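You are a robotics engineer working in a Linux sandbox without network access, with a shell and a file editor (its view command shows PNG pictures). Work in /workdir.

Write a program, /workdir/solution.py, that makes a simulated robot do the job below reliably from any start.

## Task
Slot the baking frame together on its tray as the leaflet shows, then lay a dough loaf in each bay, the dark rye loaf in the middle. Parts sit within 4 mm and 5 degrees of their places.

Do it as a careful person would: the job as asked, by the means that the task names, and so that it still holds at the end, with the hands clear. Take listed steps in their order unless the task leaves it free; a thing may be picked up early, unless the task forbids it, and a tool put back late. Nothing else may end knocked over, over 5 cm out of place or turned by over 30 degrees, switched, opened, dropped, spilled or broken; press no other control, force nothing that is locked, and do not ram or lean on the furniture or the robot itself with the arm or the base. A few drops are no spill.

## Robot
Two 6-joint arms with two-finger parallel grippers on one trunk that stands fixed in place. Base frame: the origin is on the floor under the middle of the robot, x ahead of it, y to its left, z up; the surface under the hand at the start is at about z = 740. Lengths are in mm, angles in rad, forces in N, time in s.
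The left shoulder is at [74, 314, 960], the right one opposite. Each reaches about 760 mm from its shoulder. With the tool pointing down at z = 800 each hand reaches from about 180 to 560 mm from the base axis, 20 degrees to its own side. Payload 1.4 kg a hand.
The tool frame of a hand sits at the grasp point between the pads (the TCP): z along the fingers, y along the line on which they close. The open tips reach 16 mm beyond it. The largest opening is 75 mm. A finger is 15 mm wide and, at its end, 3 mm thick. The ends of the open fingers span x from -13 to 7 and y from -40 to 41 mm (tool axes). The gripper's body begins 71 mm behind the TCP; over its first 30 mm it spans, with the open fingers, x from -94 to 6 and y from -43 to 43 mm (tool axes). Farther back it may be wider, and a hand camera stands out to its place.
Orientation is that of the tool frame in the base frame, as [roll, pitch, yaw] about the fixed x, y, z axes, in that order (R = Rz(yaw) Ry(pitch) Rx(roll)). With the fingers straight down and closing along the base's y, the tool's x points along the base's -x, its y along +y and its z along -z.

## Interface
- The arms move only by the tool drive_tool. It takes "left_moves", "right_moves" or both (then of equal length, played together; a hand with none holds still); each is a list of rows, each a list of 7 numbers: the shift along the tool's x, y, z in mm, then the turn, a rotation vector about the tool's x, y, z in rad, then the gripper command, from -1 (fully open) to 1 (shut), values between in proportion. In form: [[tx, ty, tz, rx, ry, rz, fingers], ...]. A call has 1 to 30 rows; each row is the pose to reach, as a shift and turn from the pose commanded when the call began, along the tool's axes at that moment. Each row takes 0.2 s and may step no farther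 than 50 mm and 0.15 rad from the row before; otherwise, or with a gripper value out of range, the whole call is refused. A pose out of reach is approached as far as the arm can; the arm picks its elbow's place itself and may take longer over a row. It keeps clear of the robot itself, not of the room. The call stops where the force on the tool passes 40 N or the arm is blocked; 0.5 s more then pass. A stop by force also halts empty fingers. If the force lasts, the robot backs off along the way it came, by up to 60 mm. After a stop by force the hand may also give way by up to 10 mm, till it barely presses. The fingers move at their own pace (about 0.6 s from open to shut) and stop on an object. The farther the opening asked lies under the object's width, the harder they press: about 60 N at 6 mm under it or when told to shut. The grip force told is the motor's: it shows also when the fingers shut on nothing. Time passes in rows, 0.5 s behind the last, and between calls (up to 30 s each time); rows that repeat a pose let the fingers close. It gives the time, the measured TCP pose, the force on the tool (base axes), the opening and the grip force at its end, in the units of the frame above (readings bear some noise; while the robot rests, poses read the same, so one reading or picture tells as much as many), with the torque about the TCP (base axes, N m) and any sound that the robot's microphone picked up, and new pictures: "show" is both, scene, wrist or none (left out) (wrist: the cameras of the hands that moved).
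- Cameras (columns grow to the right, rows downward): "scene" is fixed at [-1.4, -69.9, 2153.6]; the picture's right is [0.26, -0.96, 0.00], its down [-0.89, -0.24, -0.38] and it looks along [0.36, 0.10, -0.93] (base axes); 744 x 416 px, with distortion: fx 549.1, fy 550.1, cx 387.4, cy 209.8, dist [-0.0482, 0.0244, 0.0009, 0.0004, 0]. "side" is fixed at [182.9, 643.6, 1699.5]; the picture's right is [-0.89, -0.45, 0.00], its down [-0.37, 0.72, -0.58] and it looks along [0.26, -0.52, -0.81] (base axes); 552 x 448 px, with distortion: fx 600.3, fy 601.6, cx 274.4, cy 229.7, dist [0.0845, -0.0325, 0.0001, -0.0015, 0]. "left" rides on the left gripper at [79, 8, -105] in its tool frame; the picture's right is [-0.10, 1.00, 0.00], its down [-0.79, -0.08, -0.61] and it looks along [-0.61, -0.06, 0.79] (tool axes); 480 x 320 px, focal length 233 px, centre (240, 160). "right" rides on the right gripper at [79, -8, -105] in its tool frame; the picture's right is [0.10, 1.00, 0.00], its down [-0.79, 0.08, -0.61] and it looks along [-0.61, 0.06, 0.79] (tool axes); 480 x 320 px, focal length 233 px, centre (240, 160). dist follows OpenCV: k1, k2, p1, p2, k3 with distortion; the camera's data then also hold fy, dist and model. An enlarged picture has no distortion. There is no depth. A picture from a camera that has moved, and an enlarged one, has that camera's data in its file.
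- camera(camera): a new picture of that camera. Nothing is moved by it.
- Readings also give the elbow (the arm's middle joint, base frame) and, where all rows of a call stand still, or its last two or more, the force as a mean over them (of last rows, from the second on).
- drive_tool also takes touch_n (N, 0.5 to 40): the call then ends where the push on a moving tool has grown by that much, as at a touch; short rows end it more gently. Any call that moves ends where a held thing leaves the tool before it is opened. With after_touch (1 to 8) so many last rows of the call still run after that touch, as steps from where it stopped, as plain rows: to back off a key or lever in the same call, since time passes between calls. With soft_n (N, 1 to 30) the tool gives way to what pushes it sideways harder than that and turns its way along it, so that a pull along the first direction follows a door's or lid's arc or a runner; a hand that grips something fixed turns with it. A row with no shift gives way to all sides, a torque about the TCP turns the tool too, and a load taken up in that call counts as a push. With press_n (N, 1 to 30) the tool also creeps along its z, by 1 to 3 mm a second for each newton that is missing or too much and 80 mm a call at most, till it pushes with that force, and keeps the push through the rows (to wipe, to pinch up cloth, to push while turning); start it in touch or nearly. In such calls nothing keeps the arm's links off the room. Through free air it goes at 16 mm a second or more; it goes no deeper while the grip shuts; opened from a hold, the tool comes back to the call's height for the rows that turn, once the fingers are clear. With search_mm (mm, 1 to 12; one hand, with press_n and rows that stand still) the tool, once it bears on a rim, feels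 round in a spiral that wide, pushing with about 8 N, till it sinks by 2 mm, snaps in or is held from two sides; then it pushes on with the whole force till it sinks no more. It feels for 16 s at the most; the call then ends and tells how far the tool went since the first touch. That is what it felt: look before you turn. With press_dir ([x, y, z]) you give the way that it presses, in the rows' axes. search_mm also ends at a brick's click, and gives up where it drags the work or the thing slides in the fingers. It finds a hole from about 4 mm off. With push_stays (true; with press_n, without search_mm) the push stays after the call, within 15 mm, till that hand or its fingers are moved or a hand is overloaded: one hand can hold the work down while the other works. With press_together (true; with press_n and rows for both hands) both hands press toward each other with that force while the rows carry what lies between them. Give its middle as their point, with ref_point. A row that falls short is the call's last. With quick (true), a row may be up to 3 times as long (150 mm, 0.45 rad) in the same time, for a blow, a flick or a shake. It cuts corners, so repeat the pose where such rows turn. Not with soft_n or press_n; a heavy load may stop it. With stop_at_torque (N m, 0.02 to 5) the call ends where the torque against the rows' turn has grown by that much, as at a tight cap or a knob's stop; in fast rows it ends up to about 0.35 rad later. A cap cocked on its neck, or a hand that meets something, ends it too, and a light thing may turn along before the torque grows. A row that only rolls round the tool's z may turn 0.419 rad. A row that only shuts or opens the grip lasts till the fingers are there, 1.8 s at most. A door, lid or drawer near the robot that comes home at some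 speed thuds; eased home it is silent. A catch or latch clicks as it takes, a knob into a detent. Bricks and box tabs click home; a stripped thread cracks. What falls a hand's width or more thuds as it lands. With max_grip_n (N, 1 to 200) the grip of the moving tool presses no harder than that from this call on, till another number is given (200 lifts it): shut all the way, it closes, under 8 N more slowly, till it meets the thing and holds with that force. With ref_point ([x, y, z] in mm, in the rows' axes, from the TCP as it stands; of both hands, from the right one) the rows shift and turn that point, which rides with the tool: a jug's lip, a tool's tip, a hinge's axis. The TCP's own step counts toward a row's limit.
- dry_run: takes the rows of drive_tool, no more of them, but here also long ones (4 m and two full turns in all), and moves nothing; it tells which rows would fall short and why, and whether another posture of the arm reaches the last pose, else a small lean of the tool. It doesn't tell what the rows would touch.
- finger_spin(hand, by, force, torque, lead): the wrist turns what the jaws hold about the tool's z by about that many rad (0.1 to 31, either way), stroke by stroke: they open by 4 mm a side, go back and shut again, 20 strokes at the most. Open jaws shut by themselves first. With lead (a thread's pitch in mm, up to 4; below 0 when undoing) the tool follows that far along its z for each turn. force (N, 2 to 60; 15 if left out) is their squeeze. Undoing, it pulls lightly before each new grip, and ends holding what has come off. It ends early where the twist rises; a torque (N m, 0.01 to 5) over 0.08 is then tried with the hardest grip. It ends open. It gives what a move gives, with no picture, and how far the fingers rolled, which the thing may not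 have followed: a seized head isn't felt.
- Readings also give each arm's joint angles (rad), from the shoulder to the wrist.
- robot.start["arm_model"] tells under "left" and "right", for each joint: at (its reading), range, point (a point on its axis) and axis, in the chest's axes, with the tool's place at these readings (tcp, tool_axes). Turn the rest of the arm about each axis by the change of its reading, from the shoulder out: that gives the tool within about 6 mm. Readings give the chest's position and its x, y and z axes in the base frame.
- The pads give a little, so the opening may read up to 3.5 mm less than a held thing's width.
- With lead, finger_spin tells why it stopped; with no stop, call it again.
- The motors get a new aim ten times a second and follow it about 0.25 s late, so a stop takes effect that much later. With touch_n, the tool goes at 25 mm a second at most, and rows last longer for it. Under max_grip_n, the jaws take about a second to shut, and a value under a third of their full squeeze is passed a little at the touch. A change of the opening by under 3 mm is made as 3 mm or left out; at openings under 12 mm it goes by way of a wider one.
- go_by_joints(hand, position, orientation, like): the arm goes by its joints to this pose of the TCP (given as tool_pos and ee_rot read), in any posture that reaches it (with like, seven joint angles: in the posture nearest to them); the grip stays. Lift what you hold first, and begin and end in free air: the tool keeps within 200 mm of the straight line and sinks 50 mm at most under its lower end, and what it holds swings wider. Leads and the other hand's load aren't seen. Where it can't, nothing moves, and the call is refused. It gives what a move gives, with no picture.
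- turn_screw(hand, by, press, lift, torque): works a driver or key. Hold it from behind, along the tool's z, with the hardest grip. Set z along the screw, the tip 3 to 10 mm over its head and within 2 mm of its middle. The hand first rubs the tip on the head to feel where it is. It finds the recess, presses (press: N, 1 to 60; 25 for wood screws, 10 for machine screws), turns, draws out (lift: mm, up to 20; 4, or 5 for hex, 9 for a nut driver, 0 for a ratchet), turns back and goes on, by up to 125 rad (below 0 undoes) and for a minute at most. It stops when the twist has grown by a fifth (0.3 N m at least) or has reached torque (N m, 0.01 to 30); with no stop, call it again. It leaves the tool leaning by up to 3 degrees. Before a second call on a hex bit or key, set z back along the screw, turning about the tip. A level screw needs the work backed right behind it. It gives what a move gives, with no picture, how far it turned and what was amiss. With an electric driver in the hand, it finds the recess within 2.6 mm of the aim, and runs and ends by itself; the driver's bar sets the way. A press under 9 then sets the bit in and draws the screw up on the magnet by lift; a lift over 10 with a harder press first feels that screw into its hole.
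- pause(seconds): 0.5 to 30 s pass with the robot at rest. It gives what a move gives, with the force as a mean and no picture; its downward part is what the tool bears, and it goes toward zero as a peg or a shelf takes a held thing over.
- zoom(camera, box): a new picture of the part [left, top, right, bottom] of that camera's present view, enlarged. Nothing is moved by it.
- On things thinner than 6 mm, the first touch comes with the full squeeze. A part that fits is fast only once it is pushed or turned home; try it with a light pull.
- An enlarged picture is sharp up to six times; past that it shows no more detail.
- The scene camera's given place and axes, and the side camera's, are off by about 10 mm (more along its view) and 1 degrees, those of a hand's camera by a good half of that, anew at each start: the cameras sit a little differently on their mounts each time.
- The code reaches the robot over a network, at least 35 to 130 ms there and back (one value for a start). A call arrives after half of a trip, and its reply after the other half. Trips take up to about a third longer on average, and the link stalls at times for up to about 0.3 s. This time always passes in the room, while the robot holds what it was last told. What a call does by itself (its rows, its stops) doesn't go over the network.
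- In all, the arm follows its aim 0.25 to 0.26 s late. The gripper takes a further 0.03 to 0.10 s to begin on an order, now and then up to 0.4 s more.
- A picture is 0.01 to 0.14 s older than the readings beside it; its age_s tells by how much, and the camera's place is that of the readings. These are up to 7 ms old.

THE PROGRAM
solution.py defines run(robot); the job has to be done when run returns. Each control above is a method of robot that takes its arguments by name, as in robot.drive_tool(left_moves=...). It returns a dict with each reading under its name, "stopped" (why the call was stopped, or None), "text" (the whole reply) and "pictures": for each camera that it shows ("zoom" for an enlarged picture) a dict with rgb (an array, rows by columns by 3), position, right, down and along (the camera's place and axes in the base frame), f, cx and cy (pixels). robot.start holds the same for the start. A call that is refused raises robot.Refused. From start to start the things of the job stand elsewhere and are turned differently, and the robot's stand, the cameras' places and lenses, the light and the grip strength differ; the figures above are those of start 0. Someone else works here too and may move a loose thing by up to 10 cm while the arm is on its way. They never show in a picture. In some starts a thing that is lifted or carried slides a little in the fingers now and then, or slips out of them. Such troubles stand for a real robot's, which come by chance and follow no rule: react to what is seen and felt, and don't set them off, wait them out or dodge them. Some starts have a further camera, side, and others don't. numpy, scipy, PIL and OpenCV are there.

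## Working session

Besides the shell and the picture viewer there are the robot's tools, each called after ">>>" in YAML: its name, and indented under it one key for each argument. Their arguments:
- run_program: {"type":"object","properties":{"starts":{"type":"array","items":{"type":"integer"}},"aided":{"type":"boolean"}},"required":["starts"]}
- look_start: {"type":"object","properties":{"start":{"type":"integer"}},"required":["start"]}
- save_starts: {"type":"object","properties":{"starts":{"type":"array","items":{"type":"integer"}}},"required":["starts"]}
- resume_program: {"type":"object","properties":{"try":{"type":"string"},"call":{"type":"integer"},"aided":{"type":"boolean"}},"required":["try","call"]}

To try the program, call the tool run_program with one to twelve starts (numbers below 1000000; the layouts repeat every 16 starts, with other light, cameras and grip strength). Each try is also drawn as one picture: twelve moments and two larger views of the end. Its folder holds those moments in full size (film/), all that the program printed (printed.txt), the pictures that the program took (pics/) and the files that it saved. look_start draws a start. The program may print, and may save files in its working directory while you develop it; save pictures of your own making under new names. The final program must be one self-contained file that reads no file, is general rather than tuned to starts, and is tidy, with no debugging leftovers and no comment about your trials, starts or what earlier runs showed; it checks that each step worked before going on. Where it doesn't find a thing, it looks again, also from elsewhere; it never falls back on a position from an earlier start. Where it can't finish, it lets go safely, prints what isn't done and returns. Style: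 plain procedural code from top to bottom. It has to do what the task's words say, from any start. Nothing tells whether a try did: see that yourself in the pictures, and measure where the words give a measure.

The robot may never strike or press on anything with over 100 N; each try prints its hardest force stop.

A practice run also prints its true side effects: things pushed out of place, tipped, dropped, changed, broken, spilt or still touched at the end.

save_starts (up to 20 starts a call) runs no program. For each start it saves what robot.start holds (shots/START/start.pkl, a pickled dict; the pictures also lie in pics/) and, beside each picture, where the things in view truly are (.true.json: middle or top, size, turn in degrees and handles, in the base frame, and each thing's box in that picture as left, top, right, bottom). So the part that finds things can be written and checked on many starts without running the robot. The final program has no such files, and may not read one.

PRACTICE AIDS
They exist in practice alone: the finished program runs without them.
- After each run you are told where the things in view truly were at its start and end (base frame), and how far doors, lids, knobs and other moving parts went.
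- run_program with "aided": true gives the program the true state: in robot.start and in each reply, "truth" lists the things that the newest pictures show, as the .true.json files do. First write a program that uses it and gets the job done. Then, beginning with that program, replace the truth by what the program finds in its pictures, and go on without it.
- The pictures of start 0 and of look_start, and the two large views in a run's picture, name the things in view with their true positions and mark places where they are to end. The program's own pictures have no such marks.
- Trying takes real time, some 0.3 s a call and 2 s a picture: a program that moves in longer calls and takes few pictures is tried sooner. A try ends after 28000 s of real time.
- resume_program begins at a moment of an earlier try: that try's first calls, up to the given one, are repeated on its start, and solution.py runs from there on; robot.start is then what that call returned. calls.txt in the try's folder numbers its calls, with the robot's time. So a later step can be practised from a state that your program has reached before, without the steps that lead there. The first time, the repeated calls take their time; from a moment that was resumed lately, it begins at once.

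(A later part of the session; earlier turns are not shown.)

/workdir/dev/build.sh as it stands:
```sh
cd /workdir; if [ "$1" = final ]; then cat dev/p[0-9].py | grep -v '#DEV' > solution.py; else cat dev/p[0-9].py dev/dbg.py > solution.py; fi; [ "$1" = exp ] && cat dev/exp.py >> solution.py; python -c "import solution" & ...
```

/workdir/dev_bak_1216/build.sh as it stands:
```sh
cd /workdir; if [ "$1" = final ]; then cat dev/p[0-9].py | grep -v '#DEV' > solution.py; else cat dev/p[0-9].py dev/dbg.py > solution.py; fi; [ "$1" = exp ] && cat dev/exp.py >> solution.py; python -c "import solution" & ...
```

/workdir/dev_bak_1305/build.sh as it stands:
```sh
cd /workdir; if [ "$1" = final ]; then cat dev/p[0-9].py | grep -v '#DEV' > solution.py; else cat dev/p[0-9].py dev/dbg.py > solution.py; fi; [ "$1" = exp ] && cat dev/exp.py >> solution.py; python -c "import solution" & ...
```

```bash
cd /workdir && cat dev/p5.py
```

```text
# ---------------------------------------------------------------- finding things

CELL = 2.5
GRID = np.stack(np.meshgrid(np.arange(60, 860, CELL), np.arange(-680, 680, CELL), indexing="ij"), -1)
UNSEEN = 0.4


def is_loaf(thing):
    return thing["kind"] in LOAVES


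def corners(thing, T=None):
    a, b, h = thing["shape"]["size"]
    return apply(placed(thing) if T is None else T, box((-a / 2, a / 2), (-b / 2, b / 2), (0, h)))


def middle(thing):
    return corners(thing).mean(0)


def distance_to(thing, points):
    """Distance of points from the thing's box; below zero inside it."""
    half = thing["shape"]["size"] / 2
    beyond = abs(apply(inverse(placed(thing)), points) - UP * half[2]) - half
    return np.linalg.norm(np.maximum(beyond, 0), axis=-1) + np.minimum(beyond.max(-1), 0)


def resting_cov(thing, shift, angle, lift=0.1, tilt=0.1):
    """How unsure the pose of a resting thing is: along the table and about the upright, and out of that."""
    R = np.kron(np.eye(2), placed(thing)[:3, :3])
    return R.T @ spread((shift, shift, lift), (tilt, tilt, angle)) @ R


def evidence_for(view, colour, known):
    """From 0 to 1, how much each pixel looks like that colour; UNSEEN behind the robot and the known things."""
    image = cv2.GaussianBlur(view["image"], (0, 0), 0.8)
    warm, yellow, light = warmth(image), yellowness(image), brightness(image)
    light = light - np.percentile(light, 75)
    evidence = {"wood": ramp(warm, 0.25, 0.42) * ramp(yellow, 0.01, 0.05),
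                "white": ramp(yellow, 0.03, 0.07) * ramp(warm, 0.48, 0.38),
                "rye": ramp(warm, 0.22, 0.38) * ramp(yellow, 0.03, -0.02) * ramp(light, -0.1, -0.45),
                "tray": ramp(light, -0.3, -0.7) * ramp(warm, 0.25, 0.1),
                "plank": ramp(warm, 0.12, 0.28) * ramp(yellow, 0.08, 0.04)}[colour].astype(np.float32)
    for block in view["screens"] + [corners(t) for t in known if t["kind"] != "tray"]:
        pixels, depth = project(view, block)
        if depth.min() > 10:
            cv2.fillConvexPoly(evidence, cv2.convexHull(np.round(pixels).astype(np.int32)), UNSEEN)
    return evidence


def from_above(view, image, z):
    """The picture as a map of the level z."""
    pixels, depth = project(view, np.dstack([GRID, np.full(GRID.shape[:2], z)]))
    pixels[depth < 25] = -9
    return cv2.remap(image, pixels.astype(np.float32), None, cv2.INTER_LINEAR, borderValue=UNSEEN)


def grain(view, z):
    """The direction of the edges in a map of the level z, as cosine and sine of twice their normal's angle."""
    red = np.log(cv2.GaussianBlur(view["image"], (0, 0), 0.8)[..., 0] + 12)
    gx, gy = np.gradient(from_above(view, red, z))
    power = gx ** 2 + gy ** 2 + 0.025 ** 2
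    return (gx ** 2 - gy ** 2) / power, 2 * gx * gy / power


def guesses(view, kind, roll, floor, known, count=5):
    """Scored poses at which such a thing, rolled about its length and resting at that height, fits the picture."""
    shape = SHAPES[kind]
    rolled = frame(R=turn((roll, 0, 0))) @ frame(-UP * shape["size"][2] / 2)
    a, b, h = abs(rolled[:3, :3] @ shape["size"]) / 2
    loaf = kind in LOAVES
    centre = floor + h + (PLANK_SIZE[2] / 2 if loaf else 0)
    evidence = evidence_for(view, shape["colour"], known)
    footprint = np.min([from_above(view, evidence, centre + s * h * (0.4 if loaf else 0.9)) for s in (-1, 1)], 0)
    edges = grain(view, centre) if loaf else ()
    steps = np.arange(-int((a + b + 14) / CELL), int((a + b + 14) / CELL) + 1) * CELL
    x, y = np.meshgrid(steps, steps, indexing="ij")
    yaws = np.arange(0, np.pi, 0.2 if loaf else 4 / a)
    scores = []
    for yaw in yaws:
        u, v = abs(x * np.cos(yaw) + y * np.sin(yaw)), abs(y * np.cos(yaw) - x * np.sin(yaw))
        beyond = np.hypot(np.maximum(u - a + b, 0), v) - b if loaf else np.maximum(u - a, v - b)
        inside, ring = beyond < 0, (beyond > 2) & (beyond < 12)
        sides, ends = ring & (u < 0.9 * a), ring & (v < b)
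        score = cv2.filter2D(footprint, -1, inside / inside.sum() - 0.35 * sides / sides.sum() - 0.25 * ends / ends.sum())
        if loaf:
            rim, normal = abs(beyond) < 2.5, np.arctan2(*np.gradient(beyond)[::-1])
            score *= 0.6 + sum(cv2.filter2D(e, -1, f(2 * normal) * rim / rim.sum()) for e, f in zip(edges, (np.cos, np.sin)))
        scores.append(score)
    best, which = np.max(scores, 0), np.argmax(scores, 0)
    peaks = np.argwhere((best >= cv2.dilate(best, np.ones((9, 9)))) & (best > 0.33))
    peaks = sorted(map(tuple, peaks), key=lambda p: -best[p])[:count]
    return [node(upright(*GRID[p], centre, yaws[which[p]]) @ rolled, None, kind=kind, shape=shape, score=best[p],
                 view=view, eye=placed(view["camera"])[:3, 3]) for p in peaks]


def overlaps(thing, others):
    length = thing["shape"]["size"][0]
    spine = middle(thing) + np.outer(np.linspace(-0.45, 0.45, 20) * length, placed(thing)[:3, 0])
    return any(np.mean(distance_to(other, spine) < 2) > 0.35 for other in others if not {"tray", "plank"} & {other["kind"], thing["kind"]})


def is_cut_off(board):
    """Whether a board reaches the border of its picture, so that its length doesn't show."""
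    ends = middle(board) + np.outer((-1, 1), placed(board)[:3, 0]) * (board["shape"]["size"][0] / 2 + 12)
    return not in_picture(board["view"], project(board["view"], ends)[0]).all()


def detect(views, kind, known, fallen=False):
    """The clearest thing of that kind that the views show apart from the known things, or None."""
    rolls = (0, np.pi / 2, -np.pi / 2) if fallen and kind in LENGTH else (0,)
    floors = (TABLE, FRAME_TOP) if fallen and kind != "tray" else (TABLE,)
    ranked = [g for view, roll, floor in itertools.product(views, rolls, floors)
              for g in guesses(view, kind, roll, floor, known)
              if floor == TABLE or any(distance_to(t, middle(g)) < 70 for t in known if t["kind"] in LENGTH)]
    best, record = None, 1.15
    for thing in sorted((g for g in ranked if not (kind in LENGTH and is_cut_off(g))), key=lambda g: -g["score"])[:12]:
        if thing["score"] + 0.88 < record or overlaps(thing, known):
            continue
        loose = (5, 9) if is_loaf(thing) else (6, 10) if abs(thing["T"][2, 2]) < 0.5 else (0.1, 0.1)
        thing["cov"] = resting_cov(thing, 3, 5 if is_loaf(thing) else 2, *loose)
        fit([thing.pop("view")], [thing], [thing], known, coarse=[thing])
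        CAND.append(thing)  #DEV
        if thing["matched"] > max(0.45, record - thing["score"]) and not overlaps(thing, known):
            best, record = thing, thing["matched"] + thing["score"]
    return best


# ---------------------------------------------------------------- looking

PARTS = {"tray": 1, "long": 2, "cross": 4, "rye": 1, "white": 2}
LOOSE_MOUNT = spread((12, 12, 20), 1.0)
QUARTERS = (box((170, 740), (-330, 560), (TABLE, TABLE + HEIGHT)), box((110, 790), (-620, -60), (TABLE, TABLE + HEIGHT)))


def screens(world, own=None):
    """The robot's blocks; of the arm whose camera looks, only its fingers and palm."""
    blocks = [corners(beam(world["arms"][0]))]
    for arm in world["arms"]:
        blocks += arm_blocks(arm)[:9 if arm is own else None]
    return blocks


def hand_view(world, arm):
    expect_tool(arm)
    picture = world["robot"].camera(camera=arm["hand"])["pictures"][arm["hand"]]
    return make_view(picture, arm["camera"], screens(world, arm))


def fixed_views(world, points, cameras=None):
    """An enlarged picture of the room round these points from each fixed camera."""
    views = []
    for camera in cameras or world["cameras"]:
        size = np.array(camera["whole"]["image"].shape[1::-1])
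        pixels = project(camera["whole"], points)[0]
        low, high = np.clip(pixels.min(0), 0, size), np.clip(pixels.max(0), 0, size)
        if (high - low).min() > 20:
            reply = world["robot"].zoom(camera=camera["name"], box=[int(v) for v in (*low, *high)])
            views.append(make_view(reply["pictures"]["zoom"], camera, screens(world)))
    return views


def surroundings(things, margin=30):
    return (np.vstack([corners(t) for t in things])[:, None] + box((-margin, margin), (-margin, margin), (0,))).reshape(-1, 3)


def others_than(world, *things):
    return [t for t in world["things"] if not any(t is thing for thing in things)]


def of_kind(world, *kinds):
    return [t for t in world["things"] if t["kind"] in kinds]


def leeway(thing, scale):
    """The covariance of a thing that may have moved by about that many mm, as the fingers or its support let it."""
    if thing["parent"]:
        turns = (0.15, 1.6 * scale, 0.5 * scale) if is_loaf(thing) else (0.15, scale, 0.15)
        return spread((1.5 * scale, 0.2, scale), turns)
    if thing["kind"] == "tray":
        return resting_cov(thing, 0.45 * scale ** 2, 0.2 * scale, 0.02, 0.01)
    if thing.get("level"):
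        return resting_cov(thing, scale, (2 if is_loaf(thing) else 0.5) * scale, 0.02, 0.02)
    if is_loaf(thing):
        return spread(1.3 * scale, (4 * scale, 2 * scale, 2 * scale))
    return resting_cov(thing, scale, 0.5 * scale, 0.6 * scale, 0.6 * scale)


def floor_at(world, points):
    """The height of the table, the tray's floor or the plank under these points."""
    flat = np.asarray(points) * (1, 1, 0) + UP * (TABLE + 1)
    supports = [(t, TRAY_FLOOR) for t in of_kind(world, "tray")] + [(t, PLANK_SIZE[2]) for t in world["planks"]]
    return flat[..., 2] - 1 + sum(height * (distance_to(t, flat) < 0) for t, height in supports)


def height_over_floor(world, points):
    return (points[:, 2] - floor_at(world, points)).min()


def is_over_tray(world, thing):
    return floor_at(world, middle(thing)) == TABLE + TRAY_FLOOR


def set_level(world, thing):
    """Puts a board that was seen all but flat on the table or the tray exactly on it, and a loaf on the tray too."""
    floor, T = floor_at(world, middle(thing)), thing["T"]
    if is_loaf(thing):
        near = is_over_tray(world, thing) and abs(middle(thing)[2] - LOAF_SIZE[2] / 2 - floor) < 9
    else:
        near = thing["kind"] != "tray" and abs(corners(thing)[::2, 2] - floor).max() < 8
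    thing["level"] = bool(near) and not thing["parent"] and not thing["overturned"]
    if thing["level"]:
        thing["T"] = upright(*apply(T, 0.6 * thing["shape"]["size"][2] * UP)[:2], floor, yaw_of(T))


def fitness(thing):
    return thing["found"] - 0.5 * thing["shown"]


def snap_to_rim(views, tray, others):
    """Shifts the tray to where both edges of its rim show. Its outline alone may fit a shadow's edge as well."""
    shape, shifts = tray["shape"], np.arange(-7, 7.1, 0.5)
    steps = box(shifts, shifts, np.arange(-2, 3) * 0.005) @ np.eye(6)[[0, 1, 5]]
    score = -np.sum((steps * (1, 1, 0, 0, 0, 150) / 3) ** 2, 1)
    for hull in (shape["hull"], shape["mouth"]):
        edge = dict(tray, shape=dict(shape, hull=hull, blocks=shape["blocks"][:1]))
        for seen in sightings(views, [edge], others):
            pixels, J, normals, weight = (a[::2] for a in (*pixel_rates(seen, [edge]), seen["normals"], seen["weight"]))
            moved, light = pixels + np.einsum("nkd,sd->snk", J, steps), brightness(seen["view"]["image"])
            score += np.tanh((read_pixels(light, moved + normals) - read_pixels(light, moved - normals)) / 0.2) @ weight
    tray.update(T=nudge(tray["T"], steps[score.argmax()]), cov=leeway(tray, 1.5))
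    fit(views, [tray], [tray], others, reaches=(2, 2))


def follow_thing(world, views, thing, scale):
    """Finds a thing again that may have moved by a few times that many mm. In doubt, each view leads a search."""
    others, trials = others_than(world, thing), []
    swings = (0, 0.8, -0.8) if is_loaf(thing) and thing["parent"] else (0,)
    for leading, swing in itertools.product([views, []] + [[view] for view in views], swings):
        trial = dict(thing, T=about(np.eye(3)[1], 10 * UP, swing) @ thing["T"], cov=leeway(thing, scale))
        if leading:
            fit(leading, [trial], [trial], others, coarse=[trial])
        if leading is not views:
            fit(views, [trial], [trial], others)
        trials.append(trial)
        if trial["found"] >= 0.75 * trial["shown"]:
            break
    thing.update(max(trials, key=fitness))
    if thing["kind"] == "tray":
        snap_to_rim(views, thing, others)
    set_level(world, thing)


def look(world, arm, around=(), moved=()):
    """Corrects the hand's pose and the things' by new pictures. Things that may have moved are sought widely.

    The fixed cameras join in where things to look around are given; over the tray, the second is tuned to the first.
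    """
    views = (fixed_views(world, surroundings(around)) if around else []) + ([hand_view(world, arm)] if arm else [])
    tools = [arm["tool"]] if arm else []
    tuned = world["cameras"][1:] if any(t["kind"] == "tray" for t in around) else []
    before = [t["T"] for t in world["things"]]
    for thing in moved:
        follow_thing(world, views, thing, 3)
    for thing in world["things"]:
        half_hidden = is_loaf(thing) and thing["parent"] and placed(thing)[2, 3] < FRAME_TOP - 25
        thing["cov"] = leeway(thing, 0.01 if half_hidden else 0.6)
    unsure = [t for t in tools if np.trace(t["cov"][:3, :3]) > 8]
    cov = fit(views, world["things"], tools + world["things"] + tuned, coarse=unsure)
    for thing, T in zip(world["things"], before):
        if thing["matched"] < 0.35:
            thing["T"] = T
    for camera in tuned:
        camera["cov"] = np.linalg.inv(0.7 * np.linalg.inv(cov[-6:, -6:]) + 0.3 * np.linalg.inv(LOOSE_MOUNT))
    LOOKED(world, arm, views, moved)  #DEV
    if arm and views[-1]["found"] > 0.5 * views[-1]["shown"]:
        learn_errors(arm, cov[:6, :6])
    return views


def is_seen(thing, share=0.55):
    return thing["matched"] > share and thing["found"] > 0.7 * share * thing["shown"]


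def lacking(world, kinds):
    return [kind for kind in kinds if len(of_kind(world, kind)) < PARTS[kind]]


def add_things(world, views, kinds):
    """Adds what the views show of the things of those kinds that are not known yet."""
    for kind in kinds:
        while lacking(world, (kind,)) and (thing := detect(views, kind, world["things"], world["begun"])):
            thing.update(doubtful=world["begun"] and kind != "tray", overturned=False)
            world["things"].append(thing)
            set_level(world, thing)
            SAY("found %s %.2f %.2f %s" % (kind, thing["score"], thing["matched"], fmt(thing["T"])))  #DEV


def find_plank(world, views):
    plank = detect(views, "plank", world["things"])
    if plank:
        world["planks"] = [plank]


def calibrate_fixed(world):
    """Finds the things in the fixed cameras' pictures, and puts those cameras right by them."""
    views, cameras = [], []
    for camera in world["cameras"]:
        own = fixed_views(world, QUARTERS[0], [camera]) + fixed_views(world, QUARTERS[1], [camera])
        solid = of_kind(world, "tray", "long", "cross")
        if solid:
            camera["cov"] = LOOSE_MOUNT
            fit(own, solid, [camera], coarse=[camera])
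            if sum(v["found"] for v in own) < 0.35 * sum(v["shown"] for v in own) + 100:
                continue
        add_things(world, own, ("tray", "long", "cross"))
        views, cameras = views + own, cameras + [camera]
        for thing in world["things"]:
            thing["cov"] = resting_cov(thing, 15, 3, 0.02, 0.02)
        fit(views, world["things"], cameras + world["things"])
    world["cameras"] = cameras
    add_things(world, views, LOAVES)
    find_plank(world, views)
    LOOKED(world, None, views, world["things"])  #DEV


def calibrate_mount(arm, pictures):
    """Puts the hand's camera right by the open fingers in its pictures. Tells whether both were clear."""
    fingers = [node(frame((0, side * OPEN / 2, 0)), None, arm["tool"], shape=finger_shape(side, SIDE[arm["hand"]]))
               for side in (-1, 1)]
    fit([make_view(p, arm["camera"]) for p in pictures], fingers, [arm["camera"]], coarse=[arm["camera"]])
    return min(f["matched"] for f in fingers) > 0.7


def lookout(arm, point, heading, tilt):
    """The reachable pose nearest to one from which the hand's camera sees the point clear of the fingers."""
    heading += np.arctan2(*(point - foot(arm))[[1, 0]])
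    place = point - (30 + 200 * np.tan(tilt)) * np.array([np.cos(heading), np.sin(heading), 0])
    out = unit((place - foot(arm)) * (1, 1, 0))
    for shift in sorted(range(-400, 250, 20), key=abs):
        pose = tool_pose(*(place + shift * out)[:2], TABLE + 170, heading, tilt)
        if solve_angles(arm, pose)[1] > 0.1:
            break
    return pose


def peek(world, arm, point, heading=0.0, things=()):
    """The hand's view of a point; at one near the robot it looks back from the front, past the beam."""
    tilt = np.interp(np.linalg.norm((point - foot(arm))[:2]), (190, 300, 600), (-25, 3, 15)) * DEG
    make_way(world, arm)
    travel(world, arm, lookout(arm, point, heading, tilt), OPEN)
    return dict(look(world, arm, things, things)[-1], camera=node(placed(arm["camera"]), None))


def make_way(world, arm):
    for other in world["arms"]:
        if other is not arm:
            park(world, other)


def calibrate_arm(world, arm):
    """Learns the errors of the hand's camera and of the arm by looking at the work in several postures."""
    make_way(world, arm)
    side, pictures = SIDE[arm["hand"]], [world["robot"].start["pictures"][arm["hand"]]]
    tray = middle(of_kind(world, "tray")[0]) if of_kind(world, "tray") else WORK_MIDDLE
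    mounted = False
    for shift, heading, tilt in (((40, 120), 0, 12), ((90, 60), -50, 10), ((40, 180), 35, 0), ((0, -20), 0, 25)):
        travel(world, arm, lookout(arm, tray + (shift[0], side * shift[1], 0), side * heading * DEG, tilt * DEG))
        if not mounted:
            pictures.append(world["robot"].camera(camera=arm["hand"])["pictures"][arm["hand"]])
            arm["camera"]["gains"] = colour_cast(pictures)
            mounted = calibrate_mount(arm, pictures)
        look(world, arm)
    look(world, arm, of_kind(world, "tray"), of_kind(world, "tray"))


def refresh(world, views):
    """Follows the things that these views don't show where they were, and adds those that are lacking."""
    for thing in world["things"]:
        thing["cov"] = leeway(thing, 0.6)
    if world["things"]:
        fit(views, world["things"], world["things"])
    for thing in [t for t in world["things"] if not t["parent"] and t["shown"] > 30 and not is_seen(t)]:
        follow_thing(world, views, thing, 4)
        thing["doubtful"] = thing["kind"] != "tray"
        if not is_seen(thing):
            SAY("lost %s %.2f %d/%d" % (thing["kind"], thing["matched"], thing["found"], thing["shown"]))  #DEV
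            world["things"] = others_than(world, thing)
    add_things(world, views, PARTS)


def likely_pose(views, thing, known, seed):
    """The pose of a thing's middle, near the line along which it was seen, at which all views show its colour."""
    rng = np.random.default_rng(seed)
    size, ray = thing["shape"]["size"], thing["eye"] - middle(thing)
    body = box(*(np.linspace(-1, 1, n) for n in (7, 2, 3))) * size * (0.33 if is_loaf(thing) else 0.46)
    maps = [evidence_for(view, thing["shape"]["colour"], known) for view in views]
    heights = rng.uniform(TABLE, FRAME_TOP + 40, 100) - middle(thing)[2]
    best = np.c_[middle(thing) + np.outer(heights / ray[2], ray), np.tile((yaw_of(thing["T"]), 0, 0), (100, 1))]
    for width in (1, 0.5, 0.35, 0.25, 0.15, 0.08):
        scatter = width * np.array([16, 16, 12, 0.5, 0.35, 0 if is_loaf(thing) else 1.2])
        trials = best[rng.integers(len(best), size=3000)] + scatter * rng.normal(size=(3000, 6))
        points = body @ Rotation.from_euler("ZYX", trials[:, 3:]).as_matrix().swapaxes(1, 2) + trials[:, None, :3]
        score = -np.mean(points[..., 2] < TABLE - 3, 1) * len(views)
        for view, evidence in zip(views, maps):
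            pixels = project(view, points)[0]
            score += np.where(in_picture(view, pixels), read_pixels(evidence, pixels), UNSEEN).mean(1)
        best = trials[np.argsort(-score)[:40]]
    return frame(best[0, :3], Rotation.from_euler("ZYX", best[0, 3:]).as_matrix())


def locate(views, thing, known):
    """Finds how a thing lies that may have fallen any way up."""
    half, fits = frame(UP * thing["shape"]["size"][2] / 2), []
    poses = [thing["T"] @ half] + [likely_pose(views, thing, known, seed) for seed in range(8)]
    for T, roll in itertools.product(poses, (0,) if is_loaf(thing) else (0, np.pi)):
        pivot = node(T @ frame(R=turn((roll, 0, 0))), spread(6, (3, 10, 8) if is_loaf(thing) else (14, 5, 4)))
        trial = dict(thing, T=inverse(half), parent=pivot)
        fit(views, [trial], [pivot], known, coarse=[pivot])
        fits.append(dict(trial, T=placed(trial), parent=None, doubtful=False))
        CAND.append(fits[-1])  #DEV
    thing.update(max(fits, key=fitness))


def handiest_arm(world, thing):
    return min(world["arms"], key=lambda arm: abs(np.linalg.norm((middle(thing) - foot(arm))[:2]) - 400))


def examine(world, thing):
    """Looks from several sides at a thing that may have fallen. Forgets it if it isn't there.

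    An overturned loaf has its belly higher, so it shows as one that hovers over its support.
    """
    arm = handiest_arm(world, thing)
    make_way(world, None)
    find_plank(world, overview(world))
    world["things"] = others_than(world, thing)
    views = fixed_views(world, surroundings([thing], 70))
    views += [peek(world, arm, middle(thing), heading * DEG) for heading in (-35, 35)]
    locate(views, thing, world["things"])
    fit(views, [thing], [thing], world["things"], reaches=(2,)); LOOKED(world, None, views, [thing])  #DEV
    SAY("examined %s %d/%d %s" % (thing["kind"], thing["found"], thing["shown"], fmt(thing["T"])))  #DEV
    if is_loaf(thing):
        hover = height_over_floor(world, apply(stance(thing, 0), thing["shape"]["hull"]))
        thing["overturned"] = 3.8 < hover % HEIGHT < 17 and abs(thing["T"][2, 0]) < 0.25
        SAY("hover %.1f" % hover)  #DEV
    if is_seen(thing):
        world["things"].append(thing)
        set_level(world, thing)


def doubt_things(world):
    """Marks the parts that the last pictures didn't show as they are thought to lie."""
    for thing in of_kind(world, *LENGTH, *LOAVES):
        thing["doubtful"] |= thing["worst"] < 0.45


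def overview(world):
    return fixed_views(world, QUARTERS[0]) + fixed_views(world, QUARTERS[1])


def search(world, kinds):
    """Looks over the table with the arms aside, and then with the hands' cameras for what is lacking or doubtful."""
    make_way(world, None)
    refresh(world, overview(world))
    stations = (170, 460), (300, 420), (250, 180), (450, 380), (430, 60), (620, 330), (620, 60), (400, 600)
    for arm, (x, y) in itertools.product(world["arms"][::-1 if kinds[-1] in LOAVES else 1], stations):
        if lacking(world, kinds):
            add_things(world, [peek(world, arm, np.array([x, SIDE[arm["hand"]] * y, TABLE]))], kinds)
    for _ in range(2):
        for thing in [t for t in world["things"] if t["doubtful"]]:
            examine(world, thing)
            doubt_things(world)


def look_again(world, thing):
    thing["doubtful"] = True
    search(world, ("tray", thing["kind"]))
```

```bash
cd /workdir && cat dev/p6.py; sed -n 316,382p dev/p7.py
```

```text
# ---------------------------------------------------------------- choosing a grip

BOARD_BITE = 15.0
LOAF_SQUEEZE = 5.0  # N; dough keeps a dent from about 7 N on
LOAF_RELEASE = 56.0
LOAF_TIPS = 9.0  # height of the fingertips on a loaf
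LOAF_FALL = 15.0  # the fingers stop short in a bay, and the loaf sinks this much at most
FINGER_WAIST = (6, 0, -17)  # up to here the fingers, open round a loaf, fit into a bay
HALF_TURN = upright(0, 0, 0, np.pi)


def gripper_points(width):
    """Points on the edges of the fingers, the palm and the camera, in the tool's axes."""
    blocks = np.vstack([gripper_blocks(width)[:9], [HAND_CAMERA]])
    edges = np.vstack([blocks[:, :4] * (1 - t) + blocks[:, 4:] * t for t in (0, 0.5, 1)]).reshape(-1, 3)
    return np.vstack([edges, np.linspace(blocks[8, 1], blocks[8, 3], 7)])


def board_grip(offset, tilt, lean):
    """The tool in a board's axes before and after the fingers shut; they swing the board into their own plane."""
    height = HEIGHT - BOARD_BITE
    return dict(take=tool_pose(-offset, 0, height * np.cos(lean) + 7 * abs(np.sin(lean)), 0, tilt, lean),
                held=tool_pose(-offset, 0, height, 0, tilt), opening=THICK / np.cos(lean) + 31 * abs(np.tan(lean)) + 14)


def loaf_grip(offset, tilt, lean, tips=LOAF_TIPS):
    """The tool in a loaf's axes, with the fingertips just under its belly."""
    height = max(tips, 23 * abs(np.sin(lean))) + 16 * np.cos(tilt) * np.cos(lean)
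    back = offset + 12 * np.sin(tilt) - 8 * np.sin(lean) ** 2
    pose = tool_pose(-back, (LOAF_SIZE[2] / 2 - height) * np.tan(lean), height, 0, tilt, lean)
    return dict(take=pose, held=pose, opening=60.0 if lean or tilt < -0.5 else 70.0, squeeze=LOAF_SQUEEZE)


def width_share(along):
    """How wide a loaf is that far from its middle, as a share of its width there."""
    return max(0.1, 1 - (abs(along) / 46.5) ** 2.5) ** 0.4


def end_grip(offset, tilt, lean):
    """A light grip near an end of a loaf, and where the tool is on the loaf once that has swung over in the fingers."""
    swung = loaf_grip(-offset, tilt - np.sign(offset) * 35 * DEG, 0, 12)
    return dict(loaf_grip(offset, tilt, lean, 12), held=swung["held"], opening=58.0, squeeze=3.0)


def flat_grip(offset, tilt, lean):
    """The tool over the middle of a fallen board, with a fingertip on either of its long edges."""
    height = 16 * np.cos(tilt) + 7 * abs(np.sin(tilt)) - THICK / 2
    pose = tool_pose(-offset - 12 * np.sin(tilt), 0, height, 0, tilt, lean)
    return dict(take=pose, held=pose, opening=68.0)


def grip_table(make_grip, offsets, scale, tilts, leans):
    """The ways to take a thing, from either end, and what speaks against each. The first offset is the best."""
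    grips = []
    for offset, tilt, lean in itertools.product(offsets, np.array(tilts) * DEG, np.array(leans) * DEG):
        grip = make_grip(offset, tilt, lean)
        grip["points"] = gripper_points(grip["opening"])
        grip["cost"] = ((offset - offsets[0]) / scale) ** 2 + (tilt / 0.35) ** 2 + abs(lean) / 0.07 + 8 * (abs(lean) > 0.7)
        grips += [grip, dict(grip, take=HALF_TURN @ grip["take"], held=HALF_TURN @ grip["held"])]
    return {key: np.array([grip[key] for grip in grips]) for key in grips[0]}


TILTS, LEANS = (0, 8, 16, 24, 32, 39, 45, -8, -16, -24, -32, -39), range(-42, 43, 6)
GRIPS = {"long": grip_table(board_grip, (0, 20, -20, 70, 105), 35, TILTS, LEANS),
         "cross": grip_table(board_grip, (20, 5, -15, -35, 40), 35, TILTS, LEANS),
         **dict.fromkeys(LOAVES, grip_table(loaf_grip, (3, -2), 3, TILTS, LEANS))}
END_GRIPS = grip_table(end_grip, (22, -22), 99, TILTS, LEANS)
FORKS = grip_table(lambda *how: dict(loaf_grip(*how), opening=OPEN), (3,), 3, (24, 32, 39, 45), range(-18, 19, 6))
FLAT_GRIPS = {"long": grip_table(flat_grip, (-20, 20, -70, 70, 105), 60, TILTS, (0, -6, 6)),
              "cross": grip_table(flat_grip, (-36, 42, -20, 20), 60, TILTS, (0, -6, 6))}


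def pick(grips, which):
    return {key: values[which] for key, values in grips.items()}


def leans_far(grips):
    return abs(grips["take"][..., 2, 1]) > 0.25


def stance(thing, slight=0.1):
    """The pose in which a thing is taken. A loaf's roll, and a slight pitch, show too little to go by them."""
    T = thing["T"]
    if not is_loaf(thing):
        return T
    pitch = -np.arcsin(T[2, 0]) * (abs(T[2, 0]) > slight)
    return frame(middle(thing), turn(UP * yaw_of(T)) @ turn((0, pitch, 0))) @ frame(-UP * LOAF_SIZE[2] / 2)


def pose_costs(world, arm, thing, poses, points, least_room=0.07, lift=30):
    """What speaks against each tool pose: little room for the joints, there or that much higher, and things near."""
    read = inverse(stand(arm)) @ poses
    room = np.minimum(solve_angles(arm, read)[1], solve_angles(arm, raised(read, lift))[1] + 0.02)
    costs = np.where(room > least_room, 4 * ramp(room, 0.25, 0.07) ** 2, np.inf)
    which = np.flatnonzero(room > least_room)
    poses, points = poses[which], np.broadcast_to(points, (len(poses),) + points.shape[-2:])[which]
    cloud = points @ poses[:, :3, :3].swapaxes(1, 2) + poses[:, None, :3, 3]
    back = poses[:, None, :3, 2] / poses[:, None, 2:3, 2]
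    heights = cloud[..., 2] - floor_at(world, cloud) + 7 * (points[..., 2] > 10)
    gaps = [np.maximum(heights, np.where(is_loaf(thing) & (points[..., 2] > 0), -2, -np.inf))]
    gaps += [np.linalg.norm((cloud + 30 * back - foot(arm))[..., :2], axis=-1) - 75]
    gaps += [distance_to(t, cloud) for t in others_than(world, thing)
             if t["kind"] != "tray" and distance_to(t, poses[:, :3, 3]).min(initial=999) < 160]
    gap = np.min(gaps, (0, 2), initial=99)
    costs[which] += np.where(gap > -3, 3 * (np.maximum(0, 7 - gap) / 5) ** 2, np.inf)
    gap = np.min([distance_to(beam(arm), cloud + height * back) for height in (0, 25, 50)], (0, 2), initial=99)
    costs[which] += np.where(gap > 11, 25 * ramp(gap, 25, 11), np.inf)
    return costs


def swing_cost(thing, start, goal):
    return (np.linalg.norm(step_between(start, goal)[3:]) * thing["shape"]["size"][0] / 250) ** 2


def grips_for(thing, snug):
    """A snug goal leaves the fingers just their own room, so the tool may not lean there, nor tilt far."""
    grips = GRIPS[thing["kind"]]
    tilt, lean = -np.arcsin(grips["take"][:, 2, :2].T) / DEG
    return pick(grips, (abs(tilt) < 25) & (abs(lean) < 1) & (tilt > (-17 if is_loaf(thing) else -25))) if snug else grips


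def ways_to_take(world, thing, start, grips):
    """For each hand, the best grips by which it can take the thing at start. Those like one that failed cost more."""
    poses, ways = start @ grips["take"], []
    for arm in world["arms"]:
        costs = grips["cost"] + pose_costs(world, arm, thing, poses, grips["points"])
        for pose in arm["failed"]:
            costs += 7 * np.exp(-np.sum(((poses - pose) / (0.35, 0.35, 0.35, 40)) ** 2, (1, 2)))
        which = np.argsort(costs)[:min(120, np.isfinite(costs).sum())]
        if len(which):
            ways.append((arm, dict(pick(grips, which), cost=costs[which])))
    return ways


def plan_move(world, thing, start, goal, snug=False, ways=None):
    """The cheapest way for one hand to take the thing at start and put it at goal; its cost is infinite without one."""
    release = gripper_points(20 if snug else thing["shape"]["size"][1] + 12)
    best = dict(cost=np.inf)
    for arm, grips in ways_to_take(world, thing, start, grips_for(thing, snug)) if ways is None else ways:
        for end in (np.eye(4), HALF_TURN):
            costs = pose_costs(world, arm, thing, raised(goal, 3) @ end @ grips["held"], release, lift=62)
            costs += grips["cost"] + swing_cost(thing, start, goal @ end)
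            if goal[2, 3] > FRAME_TOP - 5:
                costs += np.where(abs(grips["held"][:, 2, 1]) < 0.01, 12, np.inf)
            if costs.min() < best["cost"]:
                best = dict(pick(grips, costs.argmin()), arm=arm, thing=thing, end=end, cost=costs.min())
    return best


def plan_direct(world, things, goal, snug):
    return min((plan_move(world, thing, stance(thing), goal, snug) for thing in things), key=lambda p: p["cost"])


def free_spots(world, thing, run_out=6):
    """Poses at which the thing can be set down on the table or the plank, within the ground that is known to bear."""
    length, width, _ = thing["shape"]["size"]
    footprint = box(np.linspace(-1, 1, 15) * (length / 2 + run_out), np.linspace(-1, 1, 5) * (width / 2 + 10), (8,))
    spots = np.array([upright(x, y, 0, yaw) for x, y in GRID[::12, ::12].reshape(-1, 2) for yaw in np.arange(8) * np.pi / 8])
    points = footprint @ spots[:, :3, :3].swapaxes(1, 2) + spots[:, None, :3, 3]
    floors = floor_at(world, points)
    spots[:, 2, 3] = floors.max(1)
    points[..., 2] += floors
    free = (world["ground"].find_simplex(points[..., :2]) >= 0) & (floors == floors[:, :1])
    for other in others_than(world, thing):
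        free &= distance_to(other, points) > 6
    return list(np.random.default_rng(0).permutation(spots[free.all(1)])[:400])


def crossings(world):
    """Poses at which a loaf can rest for a moment on the frame, where two of its boards cross."""
    return [place_on_tray(world, "long", 0.93 * y) @ upright(0.97 * x, 0, HEIGHT, yaw)
            for y in SLOTS["cross"] for x in SLOTS["long"] for yaw in np.arange(4) * np.pi / 4]


def plan_detour(world, things, goal, snug, further=1):
    """A move of one of the things to a spot from which it can go on to the goal with a new grip or the other hand."""
    spots = free_spots(world, things[0]) + (crossings(world) if snug else [])
    plain = grips_for(things[0], True)
    onward = [plan_move(world, things[0], spot, goal, snug, ways_to_take(world, things[0], spot, plain))["cost"]
              for spot in spots]
    best = dict(cost=np.inf)
    for thing in things:
        ways = ways_to_take(world, thing, stance(thing), grips_for(thing, False))
        least = min([grips["cost"][0] for _, grips in ways], default=np.inf)
        for k in np.argsort(onward):
            if least + onward[k] < best["cost"] - 1:
                plan = plan_move(world, thing, stance(thing), spots[k], ways=ways)
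                plan["cost"] += onward[k] + np.linalg.norm((spots[k] - thing["T"])[:3, 3]) / 150
                best = min(best, dict(plan, spot=spots[k]), key=lambda p: p["cost"])
    if best["cost"] == np.inf and further and min(onward, default=np.inf) < np.inf:
        return plan_detour(world, things, spots[np.argmin(onward)], False, further - 1)
    return best


def plan_aside(world, loaf, grips, run_out):
    """How a hand can take a loaf by one of these grips, and the free strip on which it can lay it down."""
    ways = ways_to_take(world, loaf, stance(loaf), grips)
    best = dict(cost=np.inf)
    for spot in free_spots(world, loaf, run_out):
        plan = plan_move(world, loaf, stance(loaf), spot, ways=ways)
        plan["cost"] += np.linalg.norm(spot[:3, 3] - middle(loaf)) / 80
        best = min(best, dict(plan, spot=spot), key=lambda p: p["cost"])
    return best


def plan_swivel(world, arm, loaf):
    """The steps by which open fingers, set askew round a loaf, turn it on the spot till it points at the arm."""
    lying, outward = stance(loaf), middle(loaf) - foot(arm)
    off = (np.arctan2(outward[1], outward[0]) - yaw_of(lying) + np.pi / 2) % np.pi - np.pi / 2
    steps = []
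    for angle in np.sign(off) * np.arange(30 * DEG, abs(off) + 30 * DEG, 15 * DEG):
        poses = upright(*lying[:3, 3], yaw_of(lying) + angle) @ FORKS["take"]
        costs = FORKS["cost"] + pose_costs(world, arm, loaf, poses, FORKS["points"], 0.05)
        if costs.min() == np.inf:
            break
        steps.append(dict(pick(dict(FORKS, take=inverse(lying) @ poses), costs.argmin()), arm=arm, thing=loaf))
        steps[-1]["note"] = desc(dict(pick(FORKS, costs.argmin()), arm=arm, cost=costs.min()))  #DEV
    return steps


def bay_grips(loaf):
    """The shallow grips for which a bay leaves room."""
    tips = FRAME_TOP - 33 - stance(loaf)[2, 3]
    return grip_table(lambda *how: dict(loaf_grip(*how, tips), opening=LOAF_RELEASE), (0,), 3, (0, 8, 16, -8), (0,))


def takeover_costs(world, taker, board, poses, givers, least_room):
    """What speaks against each plain grip on a board in the air: by the giver's pose on it, by its pose, by grip."""
    grips = grips_for(board, True)
    clouds = grips["points"] @ grips["take"][:, :3, :3].swapaxes(1, 2) + grips["take"][:, None, :3, 3]
    gaps = np.array([KDTree(apply(T, gripper_points(HEIGHT + 10))).query(clouds)[0].min(1) for T in givers])
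    costs = [pose_costs(world, taker, board, T @ grips["take"], grips["points"], least_room, 70) for T in poses]
    return np.where(gaps > 25, 8 * ramp(gaps, 50, 25), np.inf)[:, None] + costs + grips["cost"]


def plan_handover(world, board):
    """How one hand can take a fallen board and hold it up aslant, so that the other can take it by its upper edge."""
    face = -np.sign(board["T"][2, 1])
    lying = frame(UP * HEIGHT / 2, turn((face * np.pi / 2, 0, 0)))
    flat = FLAT_GRIPS[board["kind"]]
    flat = dict(flat, take=lying @ flat["take"], held=lying @ flat["held"])
    aslant = np.array([upright(x, y, work_top(world) + 60, yaw) @ frame(R=turn((-face * np.pi / 4, 0, 0)))
                       for x, y, yaw in box((340, 400, 460), (0, -90, 90), np.arange(16) * np.pi / 8)])
    best = dict(cost=np.inf)
    for giver, grips in ways_to_take(world, board, board["T"], flat):
        taker, grips = next(arm for arm in world["arms"] if arm is not giver), pick(grips, slice(20))
        poses = aslant[aslant[:, 1, 2] * SIDE[taker["hand"]] > 0.4]
        costs = np.sort(takeover_costs(world, taker, board, poses, grips["held"], 0.15))[..., :3].mean(2)
        for row, held, points, cost in zip(costs, grips["held"], grips["points"], grips["cost"]):
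            row += cost + pose_costs(world, giver, board, poses @ held, points, 0.12, 70)
        if costs.min() < best["cost"]:
            how, where = np.unravel_index(costs.argmin(), costs.shape)
            best = dict(pick(grips, how), arm=giver, taker=taker, thing=board, pose=poses[where], cost=costs.min())
    return best

def turn_over(world, plan):
    """Lifts an overturned loaf by one end, so that it hangs, and trails it down onto its flat side."""
    loaf, arm, spot = plan["thing"], plan["arm"], plan["spot"]
    grip, pose = stance(loaf) @ plan["take"], raised(spot, 4) @ plan["end"] @ plan["held"]
    ahead = (apply(pose, 12 * UP) - spot[:3, 3]) * (1, 1, 0)
    height = 36 + np.linalg.norm(ahead)
    arc = [frame(100 * (share - 1) * unit(ahead) + height * (1 - share ** 2) * UP) @ pose for share in eased(130, 7)]
    make_way(world, arm)
    if take(world, plan):
        loaf["T"] = frame((0, 0, 32), turn((0, np.pi / 2, 0))) @ frame(-UP * LOAF_SIZE[2] / 2)
        if travel(world, arm, arc[0]) and slide(world, arm, arc[0], 6):
            follow(world, arm, [nearest_angles(arm, T)[0] for T in arc], free=False)
            loaf["T"] = inverse(plan["held"])
    if keeps_hold(world, arm):
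        set_down(world, arm)
    arm["failed"].append(grip)
    withdraw(world, arm)
    look_again(world, loaf)


def drag(world, board, goal, around):
    """Shifts the assembled frame on the tray by one of its cross boards."""
    plan = plan_move(world, board, board["T"], goal, snug=True)
    SAY("== drag " + desc(plan) + fs(offset(board, goal)))  #DEV
    if plan["cost"] == np.inf:
        return
    arm = plan["arm"]

    def aim():
        return raised(aligned(goal, placed(board)), 2) @ inverse(board["T"])

    make_way(world, arm)
    if take(world, plan) and slide(world, arm, aim(), 3, free=False):
        guide(world, arm, aim, around, 1.2, 0.45)
    if keeps_hold(world, arm):
        let_go(world, arm, THICK + 12)
    withdraw(world, arm)
    look(world, arm, around, [board] + [t for t in around if t["kind"] != "tray"])


def reach_into_bay(goal, R, point):
    """The tool, turned by R, with its tips as near the point as the bay's boards allow, and its widest opening there."""
    x, _, z = apply(inverse(goal), point)
    pose = frame(apply(goal, (x, 0, z)) - R @ (-1, 0, 16), R)
    pose = raised(pose, max(0, FRAME_TOP - apply(pose, FINGER_WAIST)[2]))
    outline = np.vstack([np.linspace((6, 0, 16), (6, 0, -24), 20), np.linspace((-8, 0, 16), (-35, 0, -24), 20)])
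    x, _, z = apply(inverse(goal) @ pose, outline).T
    x, end = x[z < HEIGHT + 1], SLOTS["cross"][1] - THICK / 2 - 2.5
    shift = np.clip(0, -end - x.min(initial=0), end - x.max(initial=0))
    return frame(shift * goal[:3, 0]) @ pose, LOAF_RELEASE + min(12, 0.4 * (apply(pose, FINGER_WAIST)[2] - FRAME_TOP))


def sideways(step):
    """How far a loaf that is off its place by this step stands out toward a side of its bay."""
    return abs(step[1]) + 25 * abs(step[5])


def nudge_loaf(world, loaf, goal):
    """Reaches into the bay on both sides of a loaf, pinches it lightly and slides it to the bay's middle.

    A loaf that is propped on the frame is taken by its upper half. One that lies to a side is first pinched
    straight at several places, beginning at the end beside which the fingers find most room.
    """
    grips = grips_for(loaf, True)
    ways = ways_to_take(world, loaf, raised(goal, 40), dict(grips, cost=25 * (grips["take"][:, 2, 0] + 0.15) ** 2))
    plan, step = plan_move(world, loaf, goal, raised(goal, LOAF_FALL), True, ways), offset(loaf, goal)
```

```bash
cd /workdir && sh dev/build.sh final && python -m pyflakes solution.py 2>&1 | head; grep -n "SAY\|DEV\|CAND\|NOTE\|LOOKED\|DEBUG\|desc(\|fmt(\|fs(" solution.py; awk 'length>120{print FILENAME":"FNR": "length}' solution.py | wc -l; for f in dev/p[1-7].py; do grep -vn '#DEV' $f | awk -v f=$f -F: '{n=$1; sub(/^[0-9]+:/,""); if (length($0)>120) print f":"n":"$0}'; done; cat dev/ed.py
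cat > dev/unused.py <<'E'
import ast,collections,builtins
src=open('/workdir/solution.py').read();t=ast.parse(src)
loads=collections.Counter(n.id for n in ast.walk(t) if isinstance(n,ast.Name) and isinstance(n.ctx,ast.Load))
top=set()
for n in t.body:
    if isinstance(n,ast.FunctionDef): top.add(n.name)
    elif isinstance(n,(ast.Import,ast.ImportFrom)): top|={a.asname or a.name for a in n.names}
    elif isinstance(n,ast.Assign): top|={m.id for x in n.targets for m in ast.walk(x) if isinstance(m,ast.Name)}
print('unused top:',[k for k in top if not loads[k]])
for f in t.body:
    if isinstance(f,ast.FunctionDef):
        st={n.id for n in ast.walk(f) if isinstance(n,ast.Name) and isinstance(n.ctx,ast.Store)}|{a.arg for n in ast.walk(f) if isinstance(n,ast.arguments) for a in n.args+([n.vararg] if n.vararg else [])+([n.kwarg] if n.kwarg else [])}|{n.name for n in ast.walk(f) if isinstance(n,ast.FunctionDef) and n is not f}
        ld={n.id for n in ast.walk(f) if isinstance(n,ast.Name) and isinstance(n.ctx,ast.Load)}
        if st-ld-{'_'}: print(f.name,'unused',st-ld-{'_'})
        und=ld-st-top-set(dir(builtins))
        if und: print(f.name,'UNDEFINED',und)
        sh=st&top
        if sh: print(f.name,'shadows',sh)
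E
python dev/unused.py
```

```text
2298 solution.py
python3.13: No module named pyflakes
22
dev/p2.py:102:    points, along, first, second = (shape["edges"] if "edges" in shape else hull_outline(shape["hull"], local_eye)).swapaxes(0, 1)
dev/p2.py:169:    return steps[6:-6][best] + 0.25 * np.clip((after - before) / np.maximum(2 * here - before - after, 1e-6), -1, 1), clear
dev/p2.py:195:        trials = np.vstack([best, best[rng.integers(len(best), size=count)] + width * rng.normal(size=(count, len(root)))])
dev/p3.py:148:    camera = node(inverse(tool["T"]) @ camera_pose(picture), spread((4, 4, 8), 0.35), tool, gains=colour_cast([picture]))
dev/p3.py:180:        blocks.append(a + box((-r, np.linalg.norm(b - a) + r), (-r, r), (-r, r)) @ [along, across, np.cross(along, across)])
dev/p4.py:211:        if not slide(world, arm, frame(min(ways, key=np.linalg.norm)) @ arm["tool"]["T"], 5, free=False) and arm["held"]:
dev/p5.py:87:        score = cv2.filter2D(footprint, -1, inside / inside.sum() - 0.35 * sides / sides.sum() - 0.25 * ends / ends.sum())
dev/p5.py:90:            score *= 0.6 + sum(cv2.filter2D(e, -1, f(2 * normal) * rim / rim.sum()) for e, f in zip(edges, (np.cos, np.sin)))
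dev/p5.py:102:    return any(np.mean(distance_to(other, spine) < 2) > 0.35 for other in others if not {"tray", "plank"} & {other["kind"], thing["kind"]})
dev/p5.py:135:QUARTERS = (box((170, 740), (-330, 560), (TABLE, TABLE + HEIGHT)), box((110, 790), (-620, -60), (TABLE, TABLE + HEIGHT)))
dev/p5.py:166:    return (np.vstack([corners(t) for t in things])[:, None] + box((-margin, margin), (-margin, margin), (0,))).reshape(-1, 3)
dev/p6.py:60:        grip["cost"] = ((offset - offsets[0]) / scale) ** 2 + (tilt / 0.35) ** 2 + abs(lean) / 0.07 + 8 * (abs(lean) > 0.7)
dev/p6.py:121:    return pick(grips, (abs(tilt) < 25) & (abs(lean) < 1) & (tilt > (-17 if is_loaf(thing) else -25))) if snug else grips
dev/p6.py:160:    spots = np.array([upright(x, y, 0, yaw) for x, y in GRID[::12, ::12].reshape(-1, 2) for yaw in np.arange(8) * np.pi / 8])
dev/p7.py:234:        costs += [swing_cost(thing, placed(thing), spot) + np.linalg.norm(spot[:3, 3] - middle(thing)) / 200 for spot in spots]
dev/p7.py:284:        if costs.min() < np.inf and take(world, dict(pick(grips_for(board, True), costs.argmin()), arm=taker, thing=board)):
dev/p7.py:358:    """The tool, turned by R, with its tips as near the point as the bay's boards allow, and its widest opening there."""
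dev/p7.py:514:    return max(abs(step[0]), abs(step[1]) + SLOTS["long"][-1] * abs(step[5])) < slack * (4.5 if crosses_in(world) else 1.7)
dev/p7.py:553:    """Moves a thing to the detour's spot. A loaf that leaning fingers would hold badly is turned toward the arm instead."""
dev/p7.py:616:    """Pats the loaves that lie too far off their places and off the middle of their bays. Tells whether there were any."""
dev/p7.py:668:    print("Not in place: " + "; ".join(undone) + "." if undone else "The frame is together and the loaves are in their bays.")
dev/p7.py:690:            world["ground"] = Delaunay(surroundings(of_kind(world, "tray", "long", "cross") + world["planks"], 20)[:, :2])
import re
def sub(f,a,b):
    p=f'/workdir/dev/{f}.py';s=open(p).read();assert s.count(a)==1,(f,a,s.count(a));open(p,'w').write(s.replace(a,b))
def func(f,name,new):
    p=f'/workdir/dev/{f}.py';s=open(p).read();m=re.search(r'^def %s\(.*?(?=\n\n\n|\n*\Z)'%name,s,re.S|re.M);assert m,name
    s=s[:m.start()]+new.strip('\n')+s[m.end():];open(p,'w').write(re.sub(r'\n{4,}','\n\n\n',s))
unused top: ['run']
outline_samples shadows {'travel'}
make_view shadows {'screens'}
hidden shadows {'middle'}
coarse_fit shadows {'pick', 'offset'}
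fit shadows {'offset'}
solve_angles shadows {'swivel'}
error_rates shadows {'stand'}
board_grip shadows {'offset'}
loaf_grip shadows {'offset'}
end_grip shadows {'offset'}
flat_grip shadows {'offset'}
grip_table shadows {'offset'}
plan_move shadows {'release'}
plan_handover unused {'row'}
run UNDEFINED {'refusal'}
```

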